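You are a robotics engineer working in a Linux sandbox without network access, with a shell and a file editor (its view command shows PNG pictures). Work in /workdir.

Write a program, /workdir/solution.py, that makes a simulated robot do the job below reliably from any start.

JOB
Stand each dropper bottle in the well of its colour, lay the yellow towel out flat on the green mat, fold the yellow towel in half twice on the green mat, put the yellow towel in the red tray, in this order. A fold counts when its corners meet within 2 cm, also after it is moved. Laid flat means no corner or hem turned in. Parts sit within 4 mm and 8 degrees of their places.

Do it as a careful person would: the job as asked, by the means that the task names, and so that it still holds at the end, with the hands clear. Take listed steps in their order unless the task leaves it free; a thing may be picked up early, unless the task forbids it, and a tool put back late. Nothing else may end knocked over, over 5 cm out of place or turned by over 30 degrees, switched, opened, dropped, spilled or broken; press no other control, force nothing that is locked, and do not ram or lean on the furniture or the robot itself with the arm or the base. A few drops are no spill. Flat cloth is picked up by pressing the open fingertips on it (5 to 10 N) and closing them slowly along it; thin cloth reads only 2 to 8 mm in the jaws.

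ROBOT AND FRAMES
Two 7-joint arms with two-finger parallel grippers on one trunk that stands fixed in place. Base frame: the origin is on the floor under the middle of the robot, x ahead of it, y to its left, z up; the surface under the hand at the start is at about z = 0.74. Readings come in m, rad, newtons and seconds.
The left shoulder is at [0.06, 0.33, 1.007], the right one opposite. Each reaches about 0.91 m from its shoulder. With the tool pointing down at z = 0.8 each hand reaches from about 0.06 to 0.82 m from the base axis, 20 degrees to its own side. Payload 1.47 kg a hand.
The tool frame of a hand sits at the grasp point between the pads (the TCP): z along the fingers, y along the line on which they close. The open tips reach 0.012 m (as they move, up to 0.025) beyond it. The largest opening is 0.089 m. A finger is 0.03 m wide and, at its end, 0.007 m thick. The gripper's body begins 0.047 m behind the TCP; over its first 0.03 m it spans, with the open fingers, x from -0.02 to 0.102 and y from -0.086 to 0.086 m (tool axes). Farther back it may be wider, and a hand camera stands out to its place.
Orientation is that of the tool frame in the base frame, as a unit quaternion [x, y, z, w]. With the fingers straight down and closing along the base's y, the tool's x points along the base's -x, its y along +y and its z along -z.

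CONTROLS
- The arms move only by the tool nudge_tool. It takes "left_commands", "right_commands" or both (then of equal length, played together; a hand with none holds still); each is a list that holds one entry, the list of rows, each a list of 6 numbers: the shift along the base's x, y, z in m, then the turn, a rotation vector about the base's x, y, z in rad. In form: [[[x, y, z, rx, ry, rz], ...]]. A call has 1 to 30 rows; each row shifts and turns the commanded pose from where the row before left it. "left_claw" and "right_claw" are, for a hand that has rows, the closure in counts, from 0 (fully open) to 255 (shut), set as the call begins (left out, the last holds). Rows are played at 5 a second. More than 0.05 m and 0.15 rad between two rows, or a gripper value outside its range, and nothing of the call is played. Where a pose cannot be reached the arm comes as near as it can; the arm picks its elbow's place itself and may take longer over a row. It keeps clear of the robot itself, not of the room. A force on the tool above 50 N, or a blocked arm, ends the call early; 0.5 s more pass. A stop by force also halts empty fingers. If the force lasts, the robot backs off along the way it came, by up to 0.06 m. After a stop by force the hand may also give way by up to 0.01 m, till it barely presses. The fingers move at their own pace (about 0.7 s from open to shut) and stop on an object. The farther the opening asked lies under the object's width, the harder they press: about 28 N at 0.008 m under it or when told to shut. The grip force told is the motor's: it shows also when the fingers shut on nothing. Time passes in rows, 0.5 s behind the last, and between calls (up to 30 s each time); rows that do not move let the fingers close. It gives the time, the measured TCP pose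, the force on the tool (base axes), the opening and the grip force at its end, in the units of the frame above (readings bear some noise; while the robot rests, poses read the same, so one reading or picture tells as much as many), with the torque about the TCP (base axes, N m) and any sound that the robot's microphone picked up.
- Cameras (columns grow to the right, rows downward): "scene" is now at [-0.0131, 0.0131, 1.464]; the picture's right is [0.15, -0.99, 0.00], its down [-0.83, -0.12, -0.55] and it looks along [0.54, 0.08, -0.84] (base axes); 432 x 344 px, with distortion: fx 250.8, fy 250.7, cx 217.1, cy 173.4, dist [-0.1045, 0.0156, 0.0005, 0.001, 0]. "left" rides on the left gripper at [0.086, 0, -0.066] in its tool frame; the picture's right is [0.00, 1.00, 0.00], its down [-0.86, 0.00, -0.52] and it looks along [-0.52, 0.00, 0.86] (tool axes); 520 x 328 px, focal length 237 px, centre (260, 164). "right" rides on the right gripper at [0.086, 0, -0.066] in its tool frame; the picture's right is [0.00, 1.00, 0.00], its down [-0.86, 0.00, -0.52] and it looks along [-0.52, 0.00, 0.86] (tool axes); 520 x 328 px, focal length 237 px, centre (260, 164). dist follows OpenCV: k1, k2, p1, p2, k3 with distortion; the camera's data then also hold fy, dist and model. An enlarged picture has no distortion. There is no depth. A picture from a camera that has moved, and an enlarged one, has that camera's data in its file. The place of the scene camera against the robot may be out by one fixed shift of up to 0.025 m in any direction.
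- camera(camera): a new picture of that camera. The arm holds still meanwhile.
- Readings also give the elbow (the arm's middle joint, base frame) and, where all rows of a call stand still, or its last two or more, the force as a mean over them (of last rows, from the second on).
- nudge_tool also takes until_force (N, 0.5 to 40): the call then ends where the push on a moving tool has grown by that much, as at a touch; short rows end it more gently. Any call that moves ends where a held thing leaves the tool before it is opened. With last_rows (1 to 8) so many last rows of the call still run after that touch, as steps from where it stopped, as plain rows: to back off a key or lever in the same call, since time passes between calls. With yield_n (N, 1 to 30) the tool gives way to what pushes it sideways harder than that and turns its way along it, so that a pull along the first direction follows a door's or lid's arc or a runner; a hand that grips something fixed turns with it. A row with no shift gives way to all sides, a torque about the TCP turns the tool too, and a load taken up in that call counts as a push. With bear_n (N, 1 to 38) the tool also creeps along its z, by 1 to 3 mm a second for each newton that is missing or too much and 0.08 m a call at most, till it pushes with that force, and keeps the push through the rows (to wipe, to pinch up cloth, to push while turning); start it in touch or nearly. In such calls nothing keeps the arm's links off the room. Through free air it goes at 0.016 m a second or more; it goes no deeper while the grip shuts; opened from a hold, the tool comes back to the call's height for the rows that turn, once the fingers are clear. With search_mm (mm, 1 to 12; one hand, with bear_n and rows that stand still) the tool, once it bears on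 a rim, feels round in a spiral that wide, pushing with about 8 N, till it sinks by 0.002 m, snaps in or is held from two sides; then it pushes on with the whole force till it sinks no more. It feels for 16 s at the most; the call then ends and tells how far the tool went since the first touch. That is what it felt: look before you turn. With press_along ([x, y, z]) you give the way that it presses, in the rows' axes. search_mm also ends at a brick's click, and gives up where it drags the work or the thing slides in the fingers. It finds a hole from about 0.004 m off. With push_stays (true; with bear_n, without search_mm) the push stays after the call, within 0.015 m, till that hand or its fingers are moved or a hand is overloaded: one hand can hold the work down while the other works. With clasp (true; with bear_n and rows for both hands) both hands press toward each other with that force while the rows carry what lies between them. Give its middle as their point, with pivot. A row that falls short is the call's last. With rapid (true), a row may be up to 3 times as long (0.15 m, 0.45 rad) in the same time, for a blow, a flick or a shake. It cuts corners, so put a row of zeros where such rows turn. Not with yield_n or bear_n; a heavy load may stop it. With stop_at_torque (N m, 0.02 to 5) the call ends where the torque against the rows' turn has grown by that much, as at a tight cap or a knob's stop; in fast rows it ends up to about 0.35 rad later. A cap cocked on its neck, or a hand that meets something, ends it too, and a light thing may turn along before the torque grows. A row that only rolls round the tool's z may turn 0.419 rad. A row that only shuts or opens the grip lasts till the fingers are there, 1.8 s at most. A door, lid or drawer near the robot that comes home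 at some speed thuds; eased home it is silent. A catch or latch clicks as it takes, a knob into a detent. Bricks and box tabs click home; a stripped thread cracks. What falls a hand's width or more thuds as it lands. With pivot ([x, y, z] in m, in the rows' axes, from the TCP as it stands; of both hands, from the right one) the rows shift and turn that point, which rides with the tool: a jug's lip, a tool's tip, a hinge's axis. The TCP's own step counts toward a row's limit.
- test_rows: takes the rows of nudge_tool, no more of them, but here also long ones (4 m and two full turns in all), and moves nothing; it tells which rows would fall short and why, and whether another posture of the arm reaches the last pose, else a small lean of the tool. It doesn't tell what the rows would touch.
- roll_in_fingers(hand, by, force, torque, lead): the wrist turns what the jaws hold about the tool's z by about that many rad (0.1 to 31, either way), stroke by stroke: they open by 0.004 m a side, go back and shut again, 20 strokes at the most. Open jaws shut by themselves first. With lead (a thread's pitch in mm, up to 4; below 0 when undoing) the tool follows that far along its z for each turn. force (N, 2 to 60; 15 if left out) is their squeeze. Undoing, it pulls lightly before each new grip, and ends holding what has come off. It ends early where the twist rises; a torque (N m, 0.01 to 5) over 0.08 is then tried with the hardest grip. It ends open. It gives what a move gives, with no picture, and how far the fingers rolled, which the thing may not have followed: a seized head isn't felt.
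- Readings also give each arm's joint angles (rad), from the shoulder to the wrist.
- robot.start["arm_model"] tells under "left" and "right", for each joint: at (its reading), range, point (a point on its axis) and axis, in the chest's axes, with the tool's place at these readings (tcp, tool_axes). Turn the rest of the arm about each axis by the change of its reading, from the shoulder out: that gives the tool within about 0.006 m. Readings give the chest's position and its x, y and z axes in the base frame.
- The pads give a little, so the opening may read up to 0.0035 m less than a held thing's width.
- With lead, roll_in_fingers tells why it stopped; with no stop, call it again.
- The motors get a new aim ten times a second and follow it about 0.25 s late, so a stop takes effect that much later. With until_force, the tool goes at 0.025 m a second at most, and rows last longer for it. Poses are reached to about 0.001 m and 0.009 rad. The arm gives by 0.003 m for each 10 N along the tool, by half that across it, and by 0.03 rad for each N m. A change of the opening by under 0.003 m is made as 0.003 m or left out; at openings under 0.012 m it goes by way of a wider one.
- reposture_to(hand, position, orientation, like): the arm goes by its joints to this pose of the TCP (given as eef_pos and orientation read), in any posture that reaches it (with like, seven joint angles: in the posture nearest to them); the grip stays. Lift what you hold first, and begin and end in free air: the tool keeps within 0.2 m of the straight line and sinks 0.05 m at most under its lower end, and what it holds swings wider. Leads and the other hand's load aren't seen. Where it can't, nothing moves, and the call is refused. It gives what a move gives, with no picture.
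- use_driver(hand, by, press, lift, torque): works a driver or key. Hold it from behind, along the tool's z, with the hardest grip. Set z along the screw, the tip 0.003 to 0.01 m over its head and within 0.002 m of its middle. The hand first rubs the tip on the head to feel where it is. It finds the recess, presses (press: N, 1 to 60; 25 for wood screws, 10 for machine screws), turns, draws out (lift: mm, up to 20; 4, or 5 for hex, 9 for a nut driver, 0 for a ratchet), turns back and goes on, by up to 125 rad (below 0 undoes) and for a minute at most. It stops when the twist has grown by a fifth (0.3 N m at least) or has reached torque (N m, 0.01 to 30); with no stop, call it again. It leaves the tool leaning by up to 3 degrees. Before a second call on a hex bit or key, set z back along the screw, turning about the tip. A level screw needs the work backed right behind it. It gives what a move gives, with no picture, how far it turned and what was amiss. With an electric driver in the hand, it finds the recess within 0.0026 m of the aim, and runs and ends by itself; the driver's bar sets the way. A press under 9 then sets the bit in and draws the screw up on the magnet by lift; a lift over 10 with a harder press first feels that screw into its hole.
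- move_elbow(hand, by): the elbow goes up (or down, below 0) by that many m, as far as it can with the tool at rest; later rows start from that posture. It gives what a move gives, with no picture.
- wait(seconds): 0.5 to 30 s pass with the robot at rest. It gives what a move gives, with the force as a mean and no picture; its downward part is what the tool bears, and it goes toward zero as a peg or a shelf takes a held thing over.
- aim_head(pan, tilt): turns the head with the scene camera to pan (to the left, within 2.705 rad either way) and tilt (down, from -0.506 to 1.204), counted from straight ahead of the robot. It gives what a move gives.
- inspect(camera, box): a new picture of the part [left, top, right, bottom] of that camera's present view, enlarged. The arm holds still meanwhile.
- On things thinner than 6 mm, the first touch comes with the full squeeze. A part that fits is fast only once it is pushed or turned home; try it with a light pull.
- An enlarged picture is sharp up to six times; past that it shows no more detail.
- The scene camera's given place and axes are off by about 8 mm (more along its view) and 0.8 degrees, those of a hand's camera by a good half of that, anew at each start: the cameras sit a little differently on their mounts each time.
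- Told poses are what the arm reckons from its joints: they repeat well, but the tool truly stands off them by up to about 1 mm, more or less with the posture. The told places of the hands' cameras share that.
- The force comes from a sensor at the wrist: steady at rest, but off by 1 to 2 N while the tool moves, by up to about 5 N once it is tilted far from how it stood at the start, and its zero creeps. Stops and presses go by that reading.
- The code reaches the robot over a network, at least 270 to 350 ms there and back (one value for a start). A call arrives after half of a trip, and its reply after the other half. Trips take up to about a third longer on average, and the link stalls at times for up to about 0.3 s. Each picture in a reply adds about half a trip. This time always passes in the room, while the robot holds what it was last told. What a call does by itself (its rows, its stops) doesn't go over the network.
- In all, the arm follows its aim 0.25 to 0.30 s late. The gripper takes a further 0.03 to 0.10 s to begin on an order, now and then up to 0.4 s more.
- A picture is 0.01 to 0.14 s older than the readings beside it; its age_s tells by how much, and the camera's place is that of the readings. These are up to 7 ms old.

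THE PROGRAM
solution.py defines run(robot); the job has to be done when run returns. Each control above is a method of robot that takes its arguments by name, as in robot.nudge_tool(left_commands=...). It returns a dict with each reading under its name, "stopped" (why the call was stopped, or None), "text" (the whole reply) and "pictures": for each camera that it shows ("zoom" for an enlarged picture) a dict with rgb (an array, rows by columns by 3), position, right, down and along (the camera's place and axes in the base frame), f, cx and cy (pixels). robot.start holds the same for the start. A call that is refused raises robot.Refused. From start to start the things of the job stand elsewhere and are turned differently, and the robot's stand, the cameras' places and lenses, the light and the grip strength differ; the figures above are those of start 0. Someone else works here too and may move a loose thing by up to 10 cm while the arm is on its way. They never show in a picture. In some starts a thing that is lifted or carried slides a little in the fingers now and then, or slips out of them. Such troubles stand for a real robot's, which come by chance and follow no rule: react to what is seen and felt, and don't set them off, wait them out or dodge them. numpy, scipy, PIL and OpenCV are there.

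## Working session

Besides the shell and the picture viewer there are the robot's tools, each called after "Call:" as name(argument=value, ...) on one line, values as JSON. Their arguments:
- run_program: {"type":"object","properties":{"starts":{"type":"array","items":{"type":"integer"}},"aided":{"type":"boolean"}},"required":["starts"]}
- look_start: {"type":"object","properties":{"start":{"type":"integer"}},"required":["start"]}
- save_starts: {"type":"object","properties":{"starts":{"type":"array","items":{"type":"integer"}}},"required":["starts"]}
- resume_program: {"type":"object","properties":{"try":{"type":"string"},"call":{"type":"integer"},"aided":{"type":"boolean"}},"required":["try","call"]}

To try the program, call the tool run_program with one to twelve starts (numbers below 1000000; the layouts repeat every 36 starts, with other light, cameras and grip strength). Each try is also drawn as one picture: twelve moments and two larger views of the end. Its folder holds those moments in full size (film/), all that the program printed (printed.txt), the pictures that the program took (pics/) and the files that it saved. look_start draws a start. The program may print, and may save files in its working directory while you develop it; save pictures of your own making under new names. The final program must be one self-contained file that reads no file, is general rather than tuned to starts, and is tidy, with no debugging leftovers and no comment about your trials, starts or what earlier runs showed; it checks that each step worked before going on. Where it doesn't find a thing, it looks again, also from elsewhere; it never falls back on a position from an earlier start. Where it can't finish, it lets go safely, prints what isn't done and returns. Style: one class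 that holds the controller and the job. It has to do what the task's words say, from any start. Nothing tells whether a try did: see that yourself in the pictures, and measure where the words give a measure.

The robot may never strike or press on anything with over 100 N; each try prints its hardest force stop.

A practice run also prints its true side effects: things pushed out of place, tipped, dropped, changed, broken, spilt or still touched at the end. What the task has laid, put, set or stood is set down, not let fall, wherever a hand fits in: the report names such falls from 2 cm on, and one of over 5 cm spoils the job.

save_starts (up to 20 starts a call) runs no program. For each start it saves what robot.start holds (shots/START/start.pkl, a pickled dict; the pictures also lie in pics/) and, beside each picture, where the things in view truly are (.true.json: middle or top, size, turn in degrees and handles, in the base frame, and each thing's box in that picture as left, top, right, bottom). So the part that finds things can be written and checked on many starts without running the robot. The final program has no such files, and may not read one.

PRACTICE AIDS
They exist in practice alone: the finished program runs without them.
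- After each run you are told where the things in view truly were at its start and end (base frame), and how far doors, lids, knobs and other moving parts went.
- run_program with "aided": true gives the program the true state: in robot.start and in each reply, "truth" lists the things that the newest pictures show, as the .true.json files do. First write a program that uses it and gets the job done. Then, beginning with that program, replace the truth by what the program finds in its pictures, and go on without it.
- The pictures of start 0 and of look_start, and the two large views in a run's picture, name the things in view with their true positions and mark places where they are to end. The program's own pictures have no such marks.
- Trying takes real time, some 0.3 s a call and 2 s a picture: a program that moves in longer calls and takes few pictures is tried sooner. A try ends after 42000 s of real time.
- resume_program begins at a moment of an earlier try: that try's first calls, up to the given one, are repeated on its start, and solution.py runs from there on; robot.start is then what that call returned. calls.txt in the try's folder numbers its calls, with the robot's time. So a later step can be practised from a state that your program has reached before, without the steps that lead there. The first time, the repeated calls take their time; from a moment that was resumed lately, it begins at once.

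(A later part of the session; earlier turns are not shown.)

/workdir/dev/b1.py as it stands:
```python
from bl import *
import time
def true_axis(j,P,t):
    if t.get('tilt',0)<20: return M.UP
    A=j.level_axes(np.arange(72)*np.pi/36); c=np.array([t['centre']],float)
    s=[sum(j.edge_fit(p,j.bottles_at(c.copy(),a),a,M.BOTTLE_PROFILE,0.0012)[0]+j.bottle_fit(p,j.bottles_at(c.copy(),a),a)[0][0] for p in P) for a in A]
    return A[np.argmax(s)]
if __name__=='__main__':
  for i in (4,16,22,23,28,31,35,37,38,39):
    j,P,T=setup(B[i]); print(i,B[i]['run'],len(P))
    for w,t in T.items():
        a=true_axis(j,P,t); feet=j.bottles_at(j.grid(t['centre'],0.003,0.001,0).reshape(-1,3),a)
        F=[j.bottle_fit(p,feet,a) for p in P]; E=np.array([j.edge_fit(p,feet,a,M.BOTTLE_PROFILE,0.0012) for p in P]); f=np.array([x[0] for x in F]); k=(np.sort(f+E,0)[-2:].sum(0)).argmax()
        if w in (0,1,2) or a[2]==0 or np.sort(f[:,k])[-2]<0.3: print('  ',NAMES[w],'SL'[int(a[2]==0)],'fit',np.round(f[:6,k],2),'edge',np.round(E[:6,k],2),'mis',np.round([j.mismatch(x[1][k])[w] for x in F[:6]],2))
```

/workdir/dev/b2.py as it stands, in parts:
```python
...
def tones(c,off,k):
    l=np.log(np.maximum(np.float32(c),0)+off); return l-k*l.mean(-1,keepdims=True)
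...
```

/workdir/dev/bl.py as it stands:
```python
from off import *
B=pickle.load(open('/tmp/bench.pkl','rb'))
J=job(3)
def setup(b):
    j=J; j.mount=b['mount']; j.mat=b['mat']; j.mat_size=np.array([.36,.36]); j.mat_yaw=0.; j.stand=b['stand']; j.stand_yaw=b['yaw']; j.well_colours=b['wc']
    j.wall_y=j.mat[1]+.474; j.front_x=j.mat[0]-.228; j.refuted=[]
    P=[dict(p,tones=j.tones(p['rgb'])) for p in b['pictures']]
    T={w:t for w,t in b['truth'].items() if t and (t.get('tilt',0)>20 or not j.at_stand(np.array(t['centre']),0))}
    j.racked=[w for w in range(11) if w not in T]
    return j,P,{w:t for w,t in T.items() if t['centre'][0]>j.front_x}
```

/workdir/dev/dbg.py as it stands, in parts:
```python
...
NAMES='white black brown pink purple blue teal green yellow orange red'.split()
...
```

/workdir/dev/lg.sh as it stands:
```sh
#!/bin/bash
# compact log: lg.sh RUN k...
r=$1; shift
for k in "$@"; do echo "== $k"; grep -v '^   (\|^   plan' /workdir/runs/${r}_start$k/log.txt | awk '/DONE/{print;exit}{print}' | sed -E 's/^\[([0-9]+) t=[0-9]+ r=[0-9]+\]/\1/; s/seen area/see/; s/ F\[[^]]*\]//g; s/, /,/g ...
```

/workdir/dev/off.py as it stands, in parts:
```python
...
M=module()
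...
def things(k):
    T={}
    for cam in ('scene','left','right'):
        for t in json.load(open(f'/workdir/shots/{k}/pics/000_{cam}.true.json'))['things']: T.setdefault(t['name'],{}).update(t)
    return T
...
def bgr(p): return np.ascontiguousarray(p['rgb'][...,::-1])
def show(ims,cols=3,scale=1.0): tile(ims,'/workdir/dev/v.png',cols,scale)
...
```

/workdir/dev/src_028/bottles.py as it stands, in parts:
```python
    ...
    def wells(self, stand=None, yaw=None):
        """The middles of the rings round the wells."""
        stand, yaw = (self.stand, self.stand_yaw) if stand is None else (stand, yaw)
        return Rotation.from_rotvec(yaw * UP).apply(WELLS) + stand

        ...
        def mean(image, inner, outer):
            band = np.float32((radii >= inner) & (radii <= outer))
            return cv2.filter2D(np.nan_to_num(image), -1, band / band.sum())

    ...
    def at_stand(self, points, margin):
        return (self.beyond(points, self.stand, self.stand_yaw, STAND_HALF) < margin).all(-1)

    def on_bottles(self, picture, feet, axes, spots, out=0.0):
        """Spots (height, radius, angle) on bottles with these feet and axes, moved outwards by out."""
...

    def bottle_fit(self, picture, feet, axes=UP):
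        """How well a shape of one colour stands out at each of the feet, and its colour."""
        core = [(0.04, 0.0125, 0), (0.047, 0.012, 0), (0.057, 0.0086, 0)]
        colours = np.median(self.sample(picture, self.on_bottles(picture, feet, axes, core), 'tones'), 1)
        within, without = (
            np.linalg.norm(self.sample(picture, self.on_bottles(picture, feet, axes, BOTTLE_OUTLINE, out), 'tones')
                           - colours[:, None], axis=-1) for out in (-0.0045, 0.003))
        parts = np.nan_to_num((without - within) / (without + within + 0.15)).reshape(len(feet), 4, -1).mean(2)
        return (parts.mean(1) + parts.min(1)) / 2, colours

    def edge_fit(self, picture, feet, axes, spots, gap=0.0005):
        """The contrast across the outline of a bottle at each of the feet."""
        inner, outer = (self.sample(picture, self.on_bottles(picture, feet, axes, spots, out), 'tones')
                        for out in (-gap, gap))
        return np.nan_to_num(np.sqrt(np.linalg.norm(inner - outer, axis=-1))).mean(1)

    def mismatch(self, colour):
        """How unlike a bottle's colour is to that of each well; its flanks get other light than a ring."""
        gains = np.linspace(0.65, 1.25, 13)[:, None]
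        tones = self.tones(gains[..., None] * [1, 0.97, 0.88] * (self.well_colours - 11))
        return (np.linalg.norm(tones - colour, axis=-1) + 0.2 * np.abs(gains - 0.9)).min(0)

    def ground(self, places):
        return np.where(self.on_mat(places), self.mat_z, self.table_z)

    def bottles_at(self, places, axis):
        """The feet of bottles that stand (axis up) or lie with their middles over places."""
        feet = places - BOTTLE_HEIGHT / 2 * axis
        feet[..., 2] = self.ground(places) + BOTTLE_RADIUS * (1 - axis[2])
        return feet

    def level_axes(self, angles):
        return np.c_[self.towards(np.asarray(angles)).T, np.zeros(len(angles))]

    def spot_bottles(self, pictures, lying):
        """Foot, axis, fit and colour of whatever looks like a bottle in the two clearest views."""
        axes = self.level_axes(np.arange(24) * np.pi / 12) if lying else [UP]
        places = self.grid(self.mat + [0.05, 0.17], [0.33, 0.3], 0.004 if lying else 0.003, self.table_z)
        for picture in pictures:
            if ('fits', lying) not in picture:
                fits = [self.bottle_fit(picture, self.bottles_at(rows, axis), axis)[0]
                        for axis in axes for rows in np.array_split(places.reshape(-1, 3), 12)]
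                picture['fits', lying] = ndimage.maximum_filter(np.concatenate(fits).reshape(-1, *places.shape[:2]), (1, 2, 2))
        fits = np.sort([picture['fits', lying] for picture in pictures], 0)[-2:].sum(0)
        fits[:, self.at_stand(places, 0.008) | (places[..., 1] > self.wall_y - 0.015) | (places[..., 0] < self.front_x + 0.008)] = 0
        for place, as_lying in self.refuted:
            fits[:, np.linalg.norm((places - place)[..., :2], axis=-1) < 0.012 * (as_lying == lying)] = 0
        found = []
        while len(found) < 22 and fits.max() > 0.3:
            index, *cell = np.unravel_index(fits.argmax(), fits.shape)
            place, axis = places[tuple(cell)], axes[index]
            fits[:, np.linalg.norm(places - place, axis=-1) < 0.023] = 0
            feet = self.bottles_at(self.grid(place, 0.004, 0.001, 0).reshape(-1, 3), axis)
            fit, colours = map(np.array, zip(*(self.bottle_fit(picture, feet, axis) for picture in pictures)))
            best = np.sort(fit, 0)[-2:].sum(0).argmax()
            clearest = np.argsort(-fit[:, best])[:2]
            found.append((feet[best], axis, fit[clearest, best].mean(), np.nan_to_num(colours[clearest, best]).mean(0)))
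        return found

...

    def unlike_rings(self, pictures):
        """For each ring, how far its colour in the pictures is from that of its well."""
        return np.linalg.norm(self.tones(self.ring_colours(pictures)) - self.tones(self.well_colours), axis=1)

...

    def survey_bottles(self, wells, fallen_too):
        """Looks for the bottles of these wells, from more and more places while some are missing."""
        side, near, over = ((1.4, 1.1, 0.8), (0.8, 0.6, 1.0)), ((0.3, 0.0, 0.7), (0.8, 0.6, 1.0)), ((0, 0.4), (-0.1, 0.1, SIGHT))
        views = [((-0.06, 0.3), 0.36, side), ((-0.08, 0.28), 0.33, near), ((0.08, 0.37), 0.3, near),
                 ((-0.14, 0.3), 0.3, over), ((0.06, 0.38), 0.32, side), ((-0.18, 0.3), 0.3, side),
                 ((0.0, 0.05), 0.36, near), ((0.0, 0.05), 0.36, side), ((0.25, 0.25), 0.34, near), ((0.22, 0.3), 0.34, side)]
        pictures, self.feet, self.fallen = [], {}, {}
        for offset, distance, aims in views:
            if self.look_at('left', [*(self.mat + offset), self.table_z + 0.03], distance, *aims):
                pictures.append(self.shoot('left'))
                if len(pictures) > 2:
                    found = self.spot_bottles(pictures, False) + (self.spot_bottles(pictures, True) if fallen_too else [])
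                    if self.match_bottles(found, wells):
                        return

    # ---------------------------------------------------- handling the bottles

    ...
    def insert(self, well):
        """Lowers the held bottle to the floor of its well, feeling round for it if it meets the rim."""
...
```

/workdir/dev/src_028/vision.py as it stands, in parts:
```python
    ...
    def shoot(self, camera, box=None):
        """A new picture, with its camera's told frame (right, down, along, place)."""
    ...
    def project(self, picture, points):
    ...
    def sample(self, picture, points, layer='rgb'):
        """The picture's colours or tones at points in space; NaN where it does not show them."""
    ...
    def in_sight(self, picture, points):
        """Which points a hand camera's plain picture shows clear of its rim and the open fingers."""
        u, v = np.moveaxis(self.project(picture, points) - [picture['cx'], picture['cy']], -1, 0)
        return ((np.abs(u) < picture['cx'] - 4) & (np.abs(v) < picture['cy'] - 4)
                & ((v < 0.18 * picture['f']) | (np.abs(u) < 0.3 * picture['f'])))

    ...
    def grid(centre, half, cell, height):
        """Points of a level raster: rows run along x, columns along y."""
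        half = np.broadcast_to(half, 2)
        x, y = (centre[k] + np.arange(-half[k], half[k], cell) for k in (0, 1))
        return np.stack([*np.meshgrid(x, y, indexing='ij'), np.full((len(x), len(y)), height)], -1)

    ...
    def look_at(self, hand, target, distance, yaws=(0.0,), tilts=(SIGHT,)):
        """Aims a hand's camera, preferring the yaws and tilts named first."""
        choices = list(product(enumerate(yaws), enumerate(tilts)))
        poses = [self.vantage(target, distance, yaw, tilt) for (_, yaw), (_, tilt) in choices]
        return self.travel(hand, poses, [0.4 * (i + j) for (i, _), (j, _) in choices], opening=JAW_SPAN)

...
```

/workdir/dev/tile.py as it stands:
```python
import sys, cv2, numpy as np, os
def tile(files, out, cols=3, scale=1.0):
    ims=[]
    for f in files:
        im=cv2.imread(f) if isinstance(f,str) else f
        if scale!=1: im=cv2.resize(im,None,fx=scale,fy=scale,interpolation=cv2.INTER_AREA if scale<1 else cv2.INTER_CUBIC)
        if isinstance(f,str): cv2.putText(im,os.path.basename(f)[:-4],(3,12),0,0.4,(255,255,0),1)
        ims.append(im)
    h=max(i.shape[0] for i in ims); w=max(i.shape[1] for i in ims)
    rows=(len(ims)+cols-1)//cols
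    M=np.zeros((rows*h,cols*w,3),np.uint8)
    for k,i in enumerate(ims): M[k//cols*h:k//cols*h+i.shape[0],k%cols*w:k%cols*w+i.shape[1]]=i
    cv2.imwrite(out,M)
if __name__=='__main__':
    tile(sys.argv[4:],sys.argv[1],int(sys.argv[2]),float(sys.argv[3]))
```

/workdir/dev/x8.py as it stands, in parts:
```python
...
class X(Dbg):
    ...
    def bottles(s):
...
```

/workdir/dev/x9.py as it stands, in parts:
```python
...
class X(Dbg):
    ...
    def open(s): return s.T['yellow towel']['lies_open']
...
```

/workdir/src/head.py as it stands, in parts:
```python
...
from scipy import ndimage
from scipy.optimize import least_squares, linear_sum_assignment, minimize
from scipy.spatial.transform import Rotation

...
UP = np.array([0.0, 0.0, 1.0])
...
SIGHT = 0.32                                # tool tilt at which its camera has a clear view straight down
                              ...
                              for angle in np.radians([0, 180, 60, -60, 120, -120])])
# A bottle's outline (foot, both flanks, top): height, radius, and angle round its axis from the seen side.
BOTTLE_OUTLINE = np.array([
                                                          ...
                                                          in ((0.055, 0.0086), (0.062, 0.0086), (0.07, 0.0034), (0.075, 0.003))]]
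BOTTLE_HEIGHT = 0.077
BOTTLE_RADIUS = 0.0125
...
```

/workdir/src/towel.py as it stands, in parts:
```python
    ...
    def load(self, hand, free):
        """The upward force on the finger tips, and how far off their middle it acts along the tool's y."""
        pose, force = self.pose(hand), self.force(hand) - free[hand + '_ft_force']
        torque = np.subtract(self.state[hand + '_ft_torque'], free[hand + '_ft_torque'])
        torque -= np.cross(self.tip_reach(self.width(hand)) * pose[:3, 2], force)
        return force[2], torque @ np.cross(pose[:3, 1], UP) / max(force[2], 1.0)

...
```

```bash
cd /workdir/dev; cat > b3.py <<'EOF'
from b2 import *
C=pickle.load(open('/tmp/cands.pkl','rb'))
for c in C:
    j,P,T=setup(B[c['n']]); I,O=c['I'],c['O']
    ti,to=tones(I,20,.6),tones(O,20,.6); m=ti.mean(2,keepdims=True); wi=np.linalg.norm(ti-m,axis=-1).mean(2); wo=np.linalg.norm(to-m,axis=-1).mean(2)
    f=np.nan_to_num((wo-wi)/(wo+wi+.15)); del ti,to
    col=j.tones(np.median(np.float32(I),2)); gains=np.linspace(0.65,1.25,7)[:,None]; ref=j.tones(gains[...,None]*[1,.97,.88]*(j.well_colours-11))
    keep=set()
    for w in T:
        mis=np.nan_to_num(np.linalg.norm(col[...,None,:]-ref[:,w],axis=-1).min(-1),nan=1)
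        s=np.sort(f-mis,0)[-2:].mean(0); far=np.linalg.norm(c['places'][:,:2]-T[w]['centre'][:2],axis=1)>0.012
        keep|=set(np.flatnonzero(far)[np.argsort(-s[far])[:250]])|set(np.flatnonzero(~far)[np.argsort(-s[~far])[:40]])
    k=np.array(sorted(keep)); c.update(I=I[:,k],O=O[:,k],places=c['places'][k],axes=c['axes'][k])
pickle.dump(C,open('/tmp/cands2.pkl','wb'))
EOF
time python3 b3.py; rm /tmp/cands.pkl; ls -la /tmp/cands2.pkl
cat > b4.py <<'EOF'
from b2 import *
import warnings; warnings.simplefilter('ignore')
C=pickle.load(open('/tmp/cands2.pkl','rb'))
def score(c,j,nv,off=20,k=.6,soft=.15,minw=.5,mode='top2',mw=1.0,moff=8,mk=.65,common=0,glo=.65,ghi=1.25,prior=0.7):
    I,O=np.float32(c['I'][:nv]),np.float32(c['O'][:nv]); ti,to=tones(I,off,k),tones(O,off,k); m=np.median(ti,2)[:,:,None]
    wi=np.linalg.norm(ti-m,axis=-1).reshape(len(I),-1,4,4).mean(3); wo=np.linalg.norm(to-m,axis=-1).reshape(len(I),-1,4,6)
    parts=np.nan_to_num((wo-wi[...,None])/(wo+wi[...,None]+soft)).mean(3); f=(1-minw)*parts.mean(2)+minw*parts.min(2)
    seen=np.isfinite(m[:,:,0,0]); col=tones(np.median(I,2),moff,mk); gains=np.linspace(glo,ghi,9)[:,None]; ref=tones(gains[...,None]*[1,.97,.88]*(j.well_colours-11),moff,mk)
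    mis=(np.linalg.norm(col[:,:,None,None,:]-ref,axis=-1)+0.2*np.abs(gains-.9)).min(2)
    s=f[...,None]-mw*mis+mw*0.3
    if mode=='top2': return np.sort(np.nan_to_num(s),0)[-2:].mean(0)
    if mode=='mean': return np.nansum(np.maximum(s,common),0)/(seen.sum(0)[:,None]+prior)
def evaluate(nv=6,verbose=False,**kw):
    R={0:[],1:[]}; by={}
    for c in C:
        j=J; b=B[c['n']]; j.well_colours=b['wc']; by.setdefault(c['n'],[]).append((c,score(c,j,nv,**kw)))
    for n,L in by.items():
        b=B[n]; J.stand=b['stand']; J.stand_yaw=0.
        for w,t in b['truth'].items():
            if not t or not (t.get('tilt',0)>20 or not J.at_stand(np.array(t['centre']),0)) or t['centre'][0]<b['mat'][0]-.228 or (b['k']==30 and w==0 and t['tilt']>20): continue
            ly=int(t.get('tilt',0)>20); good=bad=-1; wh=None
            for c,s in L:
                if c['lying'] and not ly: continue
                d=np.linalg.norm(c['places'][:,:2]-t['centre'][:2],axis=1); ok=(d<0.008)&(c['lying']==ly); far=(d>0.015)|(c['lying']!=ly)
                others=[o['centre'][:2] for v,o in b['truth'].items() if v!=w and o and (o.get('tilt',0)>20)==c['lying']]
                if others: far&=np.linalg.norm(c['places'][:,None,:2]-others,axis=2).min(1)>0.015
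                good=max(good,s[ok,w].max(initial=-1))
                if s[far,w].max(initial=-1)>bad: bad=s[far,w].max(); q=np.flatnonzero(far)[s[far,w].argmax()]; wh=(c['lying'],np.round(c['places'][q,:2]-b['mat'],2))
            R[ly].append((good,bad,n,NAMES[w],wh))
    out=''
    for ly in (0,1):
        g,bd=np.array([r[:2] for r in R[ly]]).T; sc=np.median(g)
        out+=f" | {'SL'[ly]} n{len(g)} wrong {(bd>=g).sum()} near {(bd>g-.15*sc).sum()} good p2 {np.percentile(g,2):.2f} med {sc:.2f} bad p50 {np.median(bd):.2f} p95 {np.percentile(bd,95):.2f}"
        if verbose:
            for r in sorted(R[ly],key=lambda r:r[0]-r[1])[:8]: print('   ',np.round(r[:2],2),r[2:])
    print(nv,kw,out,flush=True)
if __name__=='__main__':
    evaluate(4,True); evaluate(6)
    evaluate(4,True,mode='mean'); evaluate(6,mode='mean')
    for kw in (dict(off=8,k=.65),dict(off=35),dict(k=.8),dict(k=.4),dict(minw=0),dict(minw=.8),dict(mw=.5),dict(mw=1.5),dict(moff=20),dict(common=-.2),dict(soft=.3)): evaluate(6,mode='mean',**kw)
EOF
time python3 b4.py
```

```text
-rw-r--r-- 1 agent agent 74995469 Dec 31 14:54 /tmp/cands2.pkl
    [-1.    0.14] (2, 'teal', (0, array([-0.16,  0.17])))
    [0.  0.1] (40, 'red', (0, array([0.2 , 0.32])))
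    [0.   0.02] (6, 'red', (0, array([0.22, 0.29])))
    [0.46 0.47] (38, 'green', (0, array([-0.05,  0.35])))
    [0.48 0.42] (39, 'green', (0, array([-0.05,  0.35])))
    [0.52 0.46] (38, 'yellow', (0, array([-0.11,  0.4 ])))
    [0.53 0.46] (3, 'pink', (0, array([-0.2 ,  0.31])))
    [0.59 0.52] (0, 'white', (0, array([0.05, 0.41])))
    [0.49 0.5 ] (18, 'pink', (0, array([-0.05,  0.32])))
    [0.49 0.5 ] (31, 'orange', (0, array([-0.12,  0.37])))
    [0.56 0.54] (26, 'white', (1, array([-0.09,  0.34])))
    [0.5  0.47] (19, 'pink', (0, array([-0.05,  0.32])))
    [0.57 0.53] (27, 'white', (1, array([-0.09,  0.34])))
    [0.56 0.53] (28, 'white', (0, array([-0.09,  0.33])))
    [0.56 0.51] (36, 'purple', (0, array([-0.05,  0.38])))
    [0.54 0.48] (38, 'black', (0, array([-0.04,  0.3 ])))
4 {}  | S n254 wrong 4 near 8 good p2 0.25 med 0.53 bad p50 0.21 p95 0.43 | L n37 wrong 2 near 13 good p2 0.38 med 0.56 bad p50 0.43 p95 0.53
6 {}  | S n254 wrong 1 near 7 good p2 0.29 med 0.55 bad p50 0.21 p95 0.44 | L n37 wrong 2 near 10 good p2 0.38 med 0.57 bad p50 0.43 p95 0.53
    [-1.    0.07] (2, 'teal', (0, array([-0.16,  0.17])))
    [0.   0.05] (40, 'red', (0, array([0.2 , 0.32])))
    [0.   0.01] (6, 'red', (0, array([0.22, 0.29])))
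    [0.44 0.39] (0, 'white', (0, array([0.05, 0.41])))
    [0.29 0.24] (16, 'black', (0, array([-0.22,  0.16])))
    [0.35 0.29] (37, 'white', (0, array([-0.22,  0.47])))
    [0.31 0.24] (17, 'black', (0, array([-0.22,  0.16])))
    [0.17 0.1 ] (18, 'brown', (0, array([-0.21,  0.32])))
    [0.27 0.29] (18, 'pink', (0, array([-0.05,  0.32])))
    [0.26 0.25] (19, 'pink', (1, array([-0.07,  0.31])))
    [0.4  0.37] (28, 'white', (1, array([-0.09,  0.34])))
    [0.41 0.37] (26, 'white', (0, array([-0.08,  0.36])))
    [0.43 0.38] (27, 'white', (0, array([-0.08,  0.36])))
    [0.39 0.33] (38, 'black', (1, array([-0.22,  0.39])))
    [0.51 0.44] (31, 'white', (1, array([0.03, 0.31])))
    [0.46 0.39] (25, 'white', (0, array([-0.08,  0.36])))
4 {'mode': 'mean'}  | S n254 wrong 3 near 4 good p2 0.17 med 0.37 bad p50 0.12 p95 0.27 | L n37 wrong 1 near 6 good p2 0.27 med 0.43 bad p50 0.26 p95 0.38
6 {'mode': 'mean'}  | S n254 wrong 1 near 2 good p2 0.21 med 0.38 bad p50 0.12 p95 0.26 | L n37 wrong 2 near 5 good p2 0.27 med 0.43 bad p50 0.28 p95 0.38
6 {'mode': 'mean', 'off': 8, 'k': 0.65}  | S n254 wrong 1 near 2 good p2 0.21 med 0.38 bad p50 0.12 p95 0.27 | L n37 wrong 2 near 5 good p2 0.28 med 0.44 bad p50 0.28 p95 0.38
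6 {'mode': 'mean', 'off': 35}  | S n254 wrong 1 near 2 good p2 0.21 med 0.37 bad p50 0.12 p95 0.26 | L n37 wrong 2 near 5 good p2 0.26 med 0.42 bad p50 0.28 p95 0.37
6 {'mode': 'mean', 'k': 0.8}  | S n254 wrong 1 near 2 good p2 0.20 med 0.38 bad p50 0.12 p95 0.25 | L n37 wrong 1 near 5 good p2 0.29 med 0.42 bad p50 0.28 p95 0.37
6 {'mode': 'mean', 'k': 0.4}  | S n254 wrong 1 near 4 good p2 0.21 med 0.37 bad p50 0.12 p95 0.26 | L n37 wrong 2 near 6 good p2 0.24 med 0.42 bad p50 0.29 p95 0.39
6 {'mode': 'mean', 'minw': 0}  | S n254 wrong 1 near 1 good p2 0.28 med 0.49 bad p50 0.16 p95 0.31 | L n37 wrong 2 near 12 good p2 0.35 med 0.53 bad p50 0.40 p95 0.53
6 {'mode': 'mean', 'minw': 0.8}  | S n254 wrong 1 near 3 good p2 0.16 med 0.32 bad p50 0.10 p95 0.23 | L n37 wrong 2 near 6 good p2 0.22 med 0.39 bad p50 0.22 p95 0.34
6 {'mode': 'mean', 'mw': 0.5}  | S n254 wrong 1 near 2 good p2 0.19 med 0.31 bad p50 0.11 p95 0.20 | L n37 wrong 2 near 5 good p2 0.20 med 0.37 bad p50 0.21 p95 0.29
6 {'mode': 'mean', 'mw': 1.5}  | S n254 wrong 1 near 2 good p2 0.22 med 0.44 bad p50 0.14 p95 0.34 | L n37 wrong 2 near 7 good p2 0.30 med 0.51 bad p50 0.35 p95 0.47
6 {'mode': 'mean', 'moff': 20}  | S n254 wrong 1 near 3 good p2 0.25 med 0.40 bad p50 0.14 p95 0.27 | L n37 wrong 2 near 5 good p2 0.27 med 0.44 bad p50 0.30 p95 0.39
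6 {'mode': 'mean', 'common': -0.2}  | S n254 wrong 1 near 2 good p2 0.19 med 0.38 bad p50 0.06 p95 0.26 | L n37 wrong 2 near 5 good p2 0.24 med 0.43 bad p50 0.28 p95 0.38
6 {'mode': 'mean', 'soft': 0.3}  | S n254 wrong 1 near 2 good p2 0.18 med 0.35 bad p50 0.11 p95 0.24 | L n37 wrong 2 near 8 good p2 0.24 med 0.39 bad p50 0.26 p95 0.35
real	0m44.492s
user	0m38.029s
sys	0m6.038s

real	0m45.794s
user	0m43.691s
sys	0m1.425s
```

```bash
cd /workdir/dev; python3 - <<'EOF'
from bl import *
seen=set()
for i,b in enumerate(B):
    for w,t in b['truth'].items():
        if t and t.get('tilt',0)>20:
            k=(b['run'],w,tuple(np.round(np.array(t['centre'][:2])/0.02)))
            if k not in seen: seen.add(k); print(i,b['run'],NAMES[w],np.round(t['centre'][:2]-b['mat'],3),t['centre'][2],t['yaw'],t['tilt'])
EOF
W=200 ./lg.sh 028 30 | grep -v "well shift\|touch after\|aim [a-z]* err\|stand True" | head -40; python3 - <<'EOF'
import json,glob
import sys; sys.path.insert(0,'/workdir/dev')
from off import *
print(set(n for k in range(36) for n in things(k)))
EOF
```

```text
11 027_start21 pink [0.015 0.262] 0.753 177.0 90
18 028_start13 pink [-0.054  0.319] 0.753 -64.0 90
19 028_start13 black [-0.062  0.463] 0.751 90.0 90
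25 028_start21 white [-0.085  0.358] 0.753 169.0 90
27 028_start21 blue [0.155 0.435] 0.752 23.0 89
28 028_start21 teal [0.005 0.207] 0.753 97.0 90
29 028_start21 white [0.038 0.335] 0.752 -9.0 90
29 028_start21 orange [-0.135  0.385] 0.753 -133.0 90
33 028_start30 white [0.097 0.199] 0.013 -88.0 90
34 028_start30 purple [-0.01   0.354] 0.753 -82.0 90
35 028_start30 purple [-0.016  0.37 ] 0.752 -99.0 90
35 028_start30 green [0.009 0.29 ] 0.753 25.0 90
38 028_start5 black [-0.029  0.298] 0.753 -93.0 90
39 028_start5 blue [-0.252  0.293] 0.769 -80.0 29
43 028_start5 blue [-0.263  0.254] 0.752 -71.0 90
== 30
31 survey True [0.56,0.025] 0.474 -0.227
49 found 11+0/11 {'purple': 3,'orange': 2,'teal': 3,'blue': 2,'yellow': 4,'white': 2,'pink': 1,'red': 5,'black': 2,'brown': 7,'green': 5}{}
57 DROPPED
57 FAILED white (([0.65 ,0.233,0.016]),86) | l [0.387,0.326,0.858] w0.0096
82 found 10+1/11 {'teal': 2,'purple': 2,'orange': 3,'blue': 2,'pink': 5,'yellow': 1,'red': 6,'black': 5,'green': 5,'brown': 2}{'white': ([0.373,0.025,0.752],(([0.657,0.224,0.013]),90))}
133 DROPPED
133 FAILED purple (([0.55 ,0.379,0.753]),90) | l [0.47,0.367,0.859] w0.0096
150 found 7+1/8 {'orange': 2,'teal': 3,'blue': 3,'yellow': 2,'red': 1,'green': 3,'white': 197}{'purple': ([0.548,0.382,0.752],(([0.55 ,0.379,0.753]),90))}
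154 FAILED white (([0.657,0.224,0.013]),90) | l [0.54,0.378,0.819] w0.0099
171 found 6+2/8 {'orange': 1,'teal': 2,'blue': 2,'yellow': 2,'red': 1,'green': 3}{'purple': ([0.548,0.382,0.752],(([0.55 ,0.379,0.753]),90)),'white': ([0.368,0.061,0.752],(([0.657,0.224,0.013]),90))}
206 DROPPED
206 FAILED green (([0.569,0.315,0.753]),90) | l [0.571,0.352,0.859] w0.0096
223 found 4+2/6 {'orange': 1,'yellow': 1,'red': 3,'white': 211}{'purple': ([0.544,0.395,0.752],(([0.544,0.395,0.752]),90)),'green': ([0.571,0.312,0.752],(([0.569,0.315,0.753]),90))}
226 aim white NONE tilt 0.00
226 FAILED white (([0.657,0.224,0.013]),90) | l [0.532,0.394,0.894] w0.0315
243 found 3+3/6 {'orange': 1,'yellow': 2,'red': 1}{'purple': ([0.544,0.395,0.752],(([0.544,0.395,0.752]),90)),'green': ([0.571,0.313,0.752],(([0.569,0.315,0.753]),90)),'white': ([0.368,0.064,0.752],((
328 aim fallen white err [-309.1,-172.4,739.0] axis 89 
335 righted white False standing False
362 found 0+3/3 {}{'purple': ([0.546,0.394,0.752],(([0.543,0.393,0.753]),90)),'green': ([0.571,0.315,0.752],(([0.569,0.315,0.753]),90)),'white': ([0.373,0.03,0.752],(([0.657,0.224,0.013]),90))}
365 aim fallen white err [-290.5,-212.4,739.0] axis 90 
371 righted white False standing False
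397 found 0+3/3 {}{'purple': ([0.546,0.394,0.752],(([0.543,0.393,0.753]),90)),'green': ([0.571,0.314,0.752],(([0.569,0.315,0.753]),90)),'white': ([0.373,0.027,0.752],(([0.657,0.224,0.013]),90))}
400 aim fallen white err [-290.5,-185.0,739.0] axis 90 
406 righted white False standing False
432 found 0+3/3 {}{'purple': ([0.546,0.394,0.752],(([0.543,0.393,0.753]),90)),'green': ([0.571,0.315,0.752],(([0.569,0.315,0.753]),90)),'white': ([0.374,0.038,0.752],(([0.657,0.224,0.013]),90))}
435 aim fallen white err [-290.3,-175.2,739.0] axis 89 
442 righted white False standing False
467 found 0+3/3 {}{'purple': ([0.545,0.394,0.752],(([0.543,0.393,0.753]),90)),'green': ([0.571,0.314,0.752],(([0.569,0.315,0.753]),90)),'white': ([0.373,0.025,0.752],(([0.657,0.224,0.013]),90))}
470 aim fallen white err [-290.5,-184.2,739.0] axis 90 
476 righted white False standing False
502 found 0+3/3 {}{'purple': ([0.545,0.394,0.752],(([0.543,0.393,0.753]),90)),'green': ([0.571,0.314,0.752],(([0.569,0.315,0.753]),90)),'white': ([0.374,0.033,0.752],(([0.657,0.224,0.013]),90))}
505 aim fallen white NONE 
505 righted white False standing False
536 found 0+3/3 {}{'purple': ([0.546,0.394,0.752],(([0.543,0.393,0.753]),90)),'green': ([0.571,0.315,0.752],(([0.569,0.315,0.753]),90)),'white': ([0.368,0.186,0.752],(([0.657,0.224,0.013]),90))}
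539 aim fallen white err [-308.7,-57.2,739.0] axis 88 
546 righted white False standing False
576 found 0+3/3 {}{'purple': ([0.545,0.394,0.752],(([0.543,0.393,0.753]),90)),'green': ([0.571,0.314,0.752],(([0.569,0.315,0.753]),90)),'white': ([0.374,0.022,0.752],(([0.657,0.224,0.013]),90))}
578 aim fallen white NONE 
578 righted white False standing False
{'purple dropper bottle', 'red dropper bottle', 'black dropper bottle', 'green dropper bottle', 'bottle stand', 'blue dropper bottle', 'white dropper bottle', 'pink dropper bottle', 'yellow towel', 'green mat', 'red tray', 'yellow dropper bottle', 'orange dropper bottle', 'teal dropper bottle', 'brown dropper bottle'}
```

```bash
cd /workdir; cp -r src dev/src_028b; python3 - <<'EOF'
p='src/head.py'; s=open(p).read()
old=s[s.index("# A bottle's outline (foot"):s.index("BOTTLE_HEIGHT = ")]
new='''# Spots on a bottle: height, radius, and angle round its axis from the seen side.
# Those of its outline, and of its skin clear of the label, come as foot, both flanks and top.
BOTTLE_OUTLINE = np.array([
    [(0.0, 0.0125, angle) for angle in np.linspace(-1.1, 1.1, 6)],
    *([(height, 0.0125, side) for height in (0.002, 0.007, 0.012, 0.038, 0.042, 0.046)] for side in (-1.57, 1.57)),
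    [(height, radius, side * angle) for side in (-1, 1)
     for height, radius, angle in ((0.046, 0.0125, 2.0), (0.063, 0.0086, 1.7), (0.064, 0.0086, 2.3))]])
BOTTLE_SKIN = np.array([
    [(0.008, 0.0125, angle) for angle in np.linspace(-0.7, 0.7, 4)],
    *([(0.041, 0.0125, 0.7 * side), (0.041, 0.0125, 0.2 * side), (0.048, 0.0105, 0.9 * side),
       (0.058, 0.0086, 0.45 * side)] for side in (-1, 1)),
    [(0.057, 0.0086, 0), (0.063, 0.008, 0), (0.065, 0.005, -1.3), (0.065, 0.005, 1.3)]])
BOTTLE_FLANKS = np.array([(height, 0.0125, side) for height in np.linspace(0.012, 0.046, 8) for side in (-1.57, 1.57)])
BOTTLE_TOP = np.array([(height, radius, angle) for height, radius, count in ((0.064, 0.0086, 24), (0.077, 0.003, 10))
                       for angle in np.arange(count) * 2 * np.pi / count])
BOTTLE_PROFILE = np.array([*BOTTLE_OUTLINE[:3].reshape(-1, 3), *(
    (height, radius, side) for side in (-1.57, 1.57) for height, radius
    in ((0.05, 0.01), (0.054, 0.0086), (0.058, 0.0086), (0.062, 0.0086), (0.069, 0.0035), (0.072, 0.0032), (0.075, 0.003)))])
'''
s=s.replace(old,new); open(p,'w').write(s)
p='src/bottles.py'; s=open(p).read()
old=s[s.index("    def bottle_fit(self"):s.index("    def edge_fit(self")]
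new='''    def bottle_fit(self, picture, feet, axes=UP):
        """For each of the feet and each well, how clearly a bottle's shape stands out there in that well's colour."""
        skin, around = (self.sample(picture, self.on_bottles(picture, feet, axes, spots, out), 'tones')
                        for spots, out in ((BOTTLE_SKIN, 0.0), (BOTTLE_OUTLINE, 0.003)))
        colours = np.median(skin, 1)
        within, without = (np.linalg.norm(tones - colours[:, None], axis=-1).reshape(len(feet), 4, -1)
                           for tones in (skin, around))
        within = within.mean(2, keepdims=True)
        parts = np.nan_to_num((without - within) / (without + within + 0.15)).mean(2)
        return np.nan_to_num((parts.mean(1) + parts.min(1))[:, None] / 2 + 0.3 - self.mismatch(colours))

'''
s=s.replace(old,new)
old=s[s.index("    def mismatch(self"):s.index("    def ground(self")]
new='''    def mismatch(self, colours):
        """How unlike bottles' colours are to that of each well; their flanks get other light than a ring."""
        return np.min([cdist(colours, self.tones(gain * np.array([1, 0.97, 0.88]) * (self.well_colours - 11)))
                       + 0.2 * abs(gain - 0.9) for gain in np.linspace(0.65, 1.25, 9)], 0)

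'''
s=s.replace(old,new)
old=s[s.index("    def spot_bottles(self"):s.index("    def unlike_rings(self")]
new='''    def spot_bottles(self, fits, places, axes, wells):
        """Notes where the bottles stand or lie, given fits by axis, place and well; True if all are beyond doubt."""
        for place, lying in self.refuted:
            fits[np.ix_(axes[:, 2] != lying, np.linalg.norm((places - place)[:, :2], axis=1) < 0.012)] = 0
        self.feet, self.fallen, sure = {}, {}, 0
        while fits.max() > 0.13:
            i, j, k = np.unravel_index(fits.argmax(), fits.shape)
            sure += fits.max() > 0.3
            foot = self.bottles_at(places[j], axes[i])
            if axes[i, 2]:
                self.feet[wells[k]] = foot
            else:
                self.fallen[wells[k]] = foot, axes[i]
            for along in (-0.025, 0.0, 0.025):
                fits[:, np.linalg.norm((places - places[j] - along * axes[i])[:, :2], axis=1) < 0.023] = 0
            fits[..., k] = 0
        return sure == len(wells)

'''
s=s.replace(old,new)
old=s[s.index("    def survey_bottles(self"):s.index("    # ---------------------------------------------------- handling the bottles")]
new='''    def bottle_views(self):
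        """Pictures of the table from place after place, first of the corner in which the bottles belong."""
        side = (1.4, 1.1, 0.8), (0.8, 0.6, 1.0)
        near = (0.3, 0.0, 0.7), (0.8, 0.6, 1.0)
        over = (0, 0.4), (SIGHT, 0.1, 0.55)
        for offset, distance, aims in (
                ((-0.06, 0.3), 0.36, side), ((-0.08, 0.28), 0.33, near), ((0.08, 0.37), 0.3, near),
                ((-0.1, 0.3), 0.34, over), ((0.06, 0.38), 0.32, side), ((-0.18, 0.3), 0.3, side),
                ((0.15, 0.4), 0.3, over), ((0.0, 0.05), 0.36, near), ((0.0, 0.05), 0.36, side),
                ((0.28, 0.25), 0.34, over), ((0.25, 0.3), 0.34, side), ((0.25, 0.0), 0.36, near)):
            if self.look_at('left', [*(self.mat + offset), self.table_z + 0.03], distance, *aims):
                yield self.shoot('left')

    def survey_bottles(self, wells, fallen_too):
        """Looks for the bottles of these wells, from more and more places while some are missing."""
        axes = np.r_[[UP], self.level_axes(np.arange(16 * fallen_too) * np.pi / 8)]
        places = self.grid(self.mat + [0.08, 0.15], 0.33, 0.0035, self.table_z).reshape(-1, 3)
        places = places[~self.at_stand(places, 0.008) & (places[:, 1] < self.wall_y - 0.008) & (places[:, 0] > self.front_x)]
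        fits, sightings = np.zeros((len(axes), len(places), len(wells))), np.full((len(places), 1), 0.7)
        for count, picture in enumerate(self.bottle_views(), 1):
            seen = np.flatnonzero(self.in_sight(picture, places) & self.in_sight(picture, places + 0.05 * UP))
            sightings[seen] += 1
            for (k, axis), part in product(enumerate(axes), np.array_split(seen, 8)):
                fits[k, part] += np.maximum(self.bottle_fit(picture, self.bottles_at(places[part], axis), axis)[:, wells], 0)
            if count > 3 and self.spot_bottles(fits / sightings, places, axes, wells):
                return

'''
s=s.replace(old,new)
open(p,'w').write(s)
p='src/head.py'; s=open(p).read()
s=s.replace("from scipy.optimize import least_squares, linear_sum_assignment, minimize\n","from scipy.optimize import least_squares, minimize\nfrom scipy.spatial.distance import cdist\n")
open(p,'w').write(s)
EOF
cd dev; cat > b5.py <<'EOF'
from bl import *
import time
sel=[int(a) for a in sys.argv[1:]] or range(len(B))
for i in sel:
    b=B[i]; j,P,T=setup(b); wells=[w for w in range(11) if w not in j.racked]
    if not wells: continue
    used=[0]
    def views():
        for p in (P if len(P)>3 else P+P[:1]): used[0]+=1; yield p
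    j.bottle_views=views; best={}
    orig=type(j).spot_bottles
    def sb(f,pl,ax,w): best['f']=f.max((0,1)); return orig(j,f,pl,ax,w)
    j.spot_bottles=sb
    t=time.time(); j.survey_bottles(wells,len(wells)<11 or any(x.get('tilt',0)>20 for x in T.values())); out=''
    for n,w in enumerate(wells):
        t_=T.get(w); ly=bool(t_ and t_.get('tilt',0)>20); f=best['f'][n]
        got=j.feet[w] if w in j.feet else j.fallen[w][0]+0.0385*j.fallen[w][1] if w in j.fallen else None
        e=None if got is None or not t_ else round(1000*np.linalg.norm(got[:2]-t_['centre'][:2]))
        if not t_: out+=f" {NAMES[w]}:gone({'none' if got is None else np.round(got[:2]-j.mat,2)},{f:.2f})"
        elif e is None or e>8 or ly or (w in j.fallen) or f<0.3: out+=f" {NAMES[w]}:{'SL'[ly]}>{'S' if w in j.feet else 'L' if w in j.fallen else '-'} e{e} {f:.2f}"
    print(i,b['run'],f'{used[0]}/{len(P)} {time.time()-t:.0f}s',out,flush=True)
EOF
(python3 b5.py $(seq 0 2 43) > /tmp/a.txt &  python3 b5.py $(seq 1 2 43) > /tmp/b.txt; wait); sort -n /tmp/a.txt /tmp/b.txt
```

```text
0 026_start18 4/4 0s  teal:S>S e3 0.28
1 026_start23 4/3 0s  black:S>S e2 0.28 teal:S>S e1 0.28
2 026_start5 4/3 0s 
3 026_start8 4/3 0s 
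4 027_start13 9/9 1s  brown:S>S e5 0.27
5 027_start13 4/10 5s 
6 027_start13 6/9 8s 
7 027_start13 4/10 5s 
8 027_start13 4/10 5s 
9 027_start18 4/3 0s  white:S>S e10 0.44
10 027_start21 5/5 0s  black:S>S e1 0.25 teal:S>S e1 0.24 yellow:S>S e3 0.26 red:S>S e3 0.20
11 027_start21 4/3 6s  pink:L>L e3 0.64
12 027_start5 4/3 0s  purple:S>S e13 0.43 green:S>S e2 0.29
13 027_start5 4/3 6s  black:S>L e347 0.36 pink:S>S e9 0.44
14 027_start5 4/3 6s 
16 028_start13 9/9 1s  black:S>S e2 0.28 brown:S>S e3 0.24
17 028_start13 9/9 14s  black:S>S e2 0.29 brown:S>S e3 0.27
18 028_start13 10/10 16s  brown:S>S e4 0.23 pink:L>L e20 0.34
19 028_start13 9/9 14s  black:L>L e3 0.35 brown:S>S e4 0.20 pink:L>L e20 0.32 green:S>S e3 0.30
20 028_start13 9/9 13s  black:L>L e3 0.37 brown:S>S e4 0.19 pink:L>L e2 0.38
21 028_start13 9/9 12s  black:L>L e3 0.40 brown:S>S e4 0.21 pink:L>L e2 0.48
22 028_start13 6/9 7s  black:L>L e3 0.36
23 028_start13 4/9 5s  black:L>L e3 0.34
24 028_start21 4/4 0s  black:S>S e1 0.25 teal:S>S e1 0.27 red:S>S e2 0.21
25 028_start21 4/4 6s  white:L>L e7 0.51 black:S>S e1 0.25 teal:S>S e1 0.27 red:S>S e2 0.23
26 028_start21 4/4 5s  white:L>L e7 0.47 teal:S>S e5 0.25 red:S>S e2 0.23
27 028_start21 4/4 5s  white:L>L e7 0.50 blue:L>L e2 0.61 teal:S>S e1 0.29 red:S>S e2 0.25
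28 028_start21 4/3 6s  white:L>L e14 0.50 blue:L>L e5 0.52 teal:L>L e3 0.38
29 028_start21 4/3 6s  white:L>L e8 0.57 blue:L>L e2 0.50 teal:L>L e3 0.36 orange:L>L e2 0.43
30 028_start21 4/3 6s  white:L>L e8 0.55 blue:L>L e5 0.52 teal:L>L e3 0.37 orange:L>L e2 0.42
31 028_start21 4/4 4s  white:L>L e8 0.57 blue:L>L e5 0.51 teal:L>L e3 0.32 orange:L>L e2 0.41
32 028_start30 5/5 1s  brown:S>S e3 0.25 red:S>S e4 0.14
33 028_start30 8/8 12s  white:L>L e324 0.34
34 028_start30 5/5 7s  white:L>L e313 0.35 purple:L>L e3 0.31 teal:S>S e1 0.27 red:S>S e5 0.23
35 028_start30 5/5 6s  white:L>L e313 0.34 purple:L>L e4 0.49 green:L>L e2 0.54 red:S>S e4 0.21
36 028_start30 4/8 5s  white:L>L e289 0.31 purple:L>L e3 0.46 green:L>L e2 0.51
37 028_start5 4/4 0s 
38 028_start5 4/9 4s  black:L>L e3 0.42
39 028_start5 4/9 5s  black:L>L e3 0.42 blue:gone([-0.22  0.29],0.33)
40 028_start5 6/9 7s  black:L>L e3 0.53 blue:gone([-0.23  0.28],0.36)
41 028_start5 4/9 5s  blue:gone([-0.23  0.29],0.35)
42 028_start5 4/9 5s  blue:gone([-0.22  0.28],0.35)
43 028_start5 4/9 5s  blue:gone([-0.22  0.28],0.34)
```

```bash
cd /workdir/dev; cat > b6.py <<'EOF'
from bl import *
ims=[]
def crop(j,p,foot,axis,txt):
    c=j.project(p,foot+0.035*axis); im=bgr(p); s=4
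    M_=np.float32([[s,0,130-s*c[0]],[0,s,130-s*c[1]]]); im=cv2.warpAffine(im,M_,(260,260),flags=cv2.INTER_CUBIC)
    for sp,o,col in ((M.BOTTLE_SKIN,0,(0,255,0)),(M.BOTTLE_OUTLINE,0.003,(255,0,255))):
        for q in j.project(p,j.on_bottles(p,foot[None],axis,sp,o))[0]: cv2.circle(im,tuple(int(round(v)) for v in (q-c)*s+130),1,col,-1)
    return cv2.putText(im,txt,(3,14),0,0.45,(255,255,255),1)
for i,w,pl,ang in ((32,10,None,None),(24,10,None,None),(20,2,None,None),(33,0,[0.373,0.025],np.pi/2),(13,1,[0.2,0.2],0)):
    b=B[i]; j,P,T=setup(b); ax=M.UP if ang is None else j.level_axes([ang])[0]
    if i in (33,13):
        j.bottle_views=lambda: iter(P+P[:1]); j.survey_bottles([x for x in range(11) if x not in j.racked],True); foot,ax=j.fallen[w]; print(foot[:2]-j.mat,ax)
    else: foot=j.bottles_at(np.array([*T[w]['centre'][:2],0.]),ax)
    for p in (P+P)[:5]:
        f=j.bottle_fit(p,foot[None],ax)[0,w]; c=np.median(j.sample(p,j.on_bottles(p,foot[None],ax,M.BOTTLE_SKIN),'tones'),1); rgb=np.median(j.sample(p,j.on_bottles(p,foot[None],ax,M.BOTTLE_SKIN)),1)[0]
        ims.append(crop(j,p,foot,ax,f"{f:.2f} mis {j.mismatch(c)[0,w]:.2f} {np.nan_to_num(rgb).astype(int).tolist()}"))
    print(NAMES[w],j.well_colours[w])
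show(ims,5,1)
EOF
python3 b6.py
```

```text
red [140.627   44.7402  35.502 ]
red [128.9873  39.7324  30.    ]
brown [89.2441 57.5938 39.    ]
[-0.1037  0.4284] [0.3827 0.9239 0.    ]
white [173.1455 164.7988 148.5146]
[-0.18    0.3975] [-1.  0.  0.]
black [58.4106 57.6479 58.1807]
```

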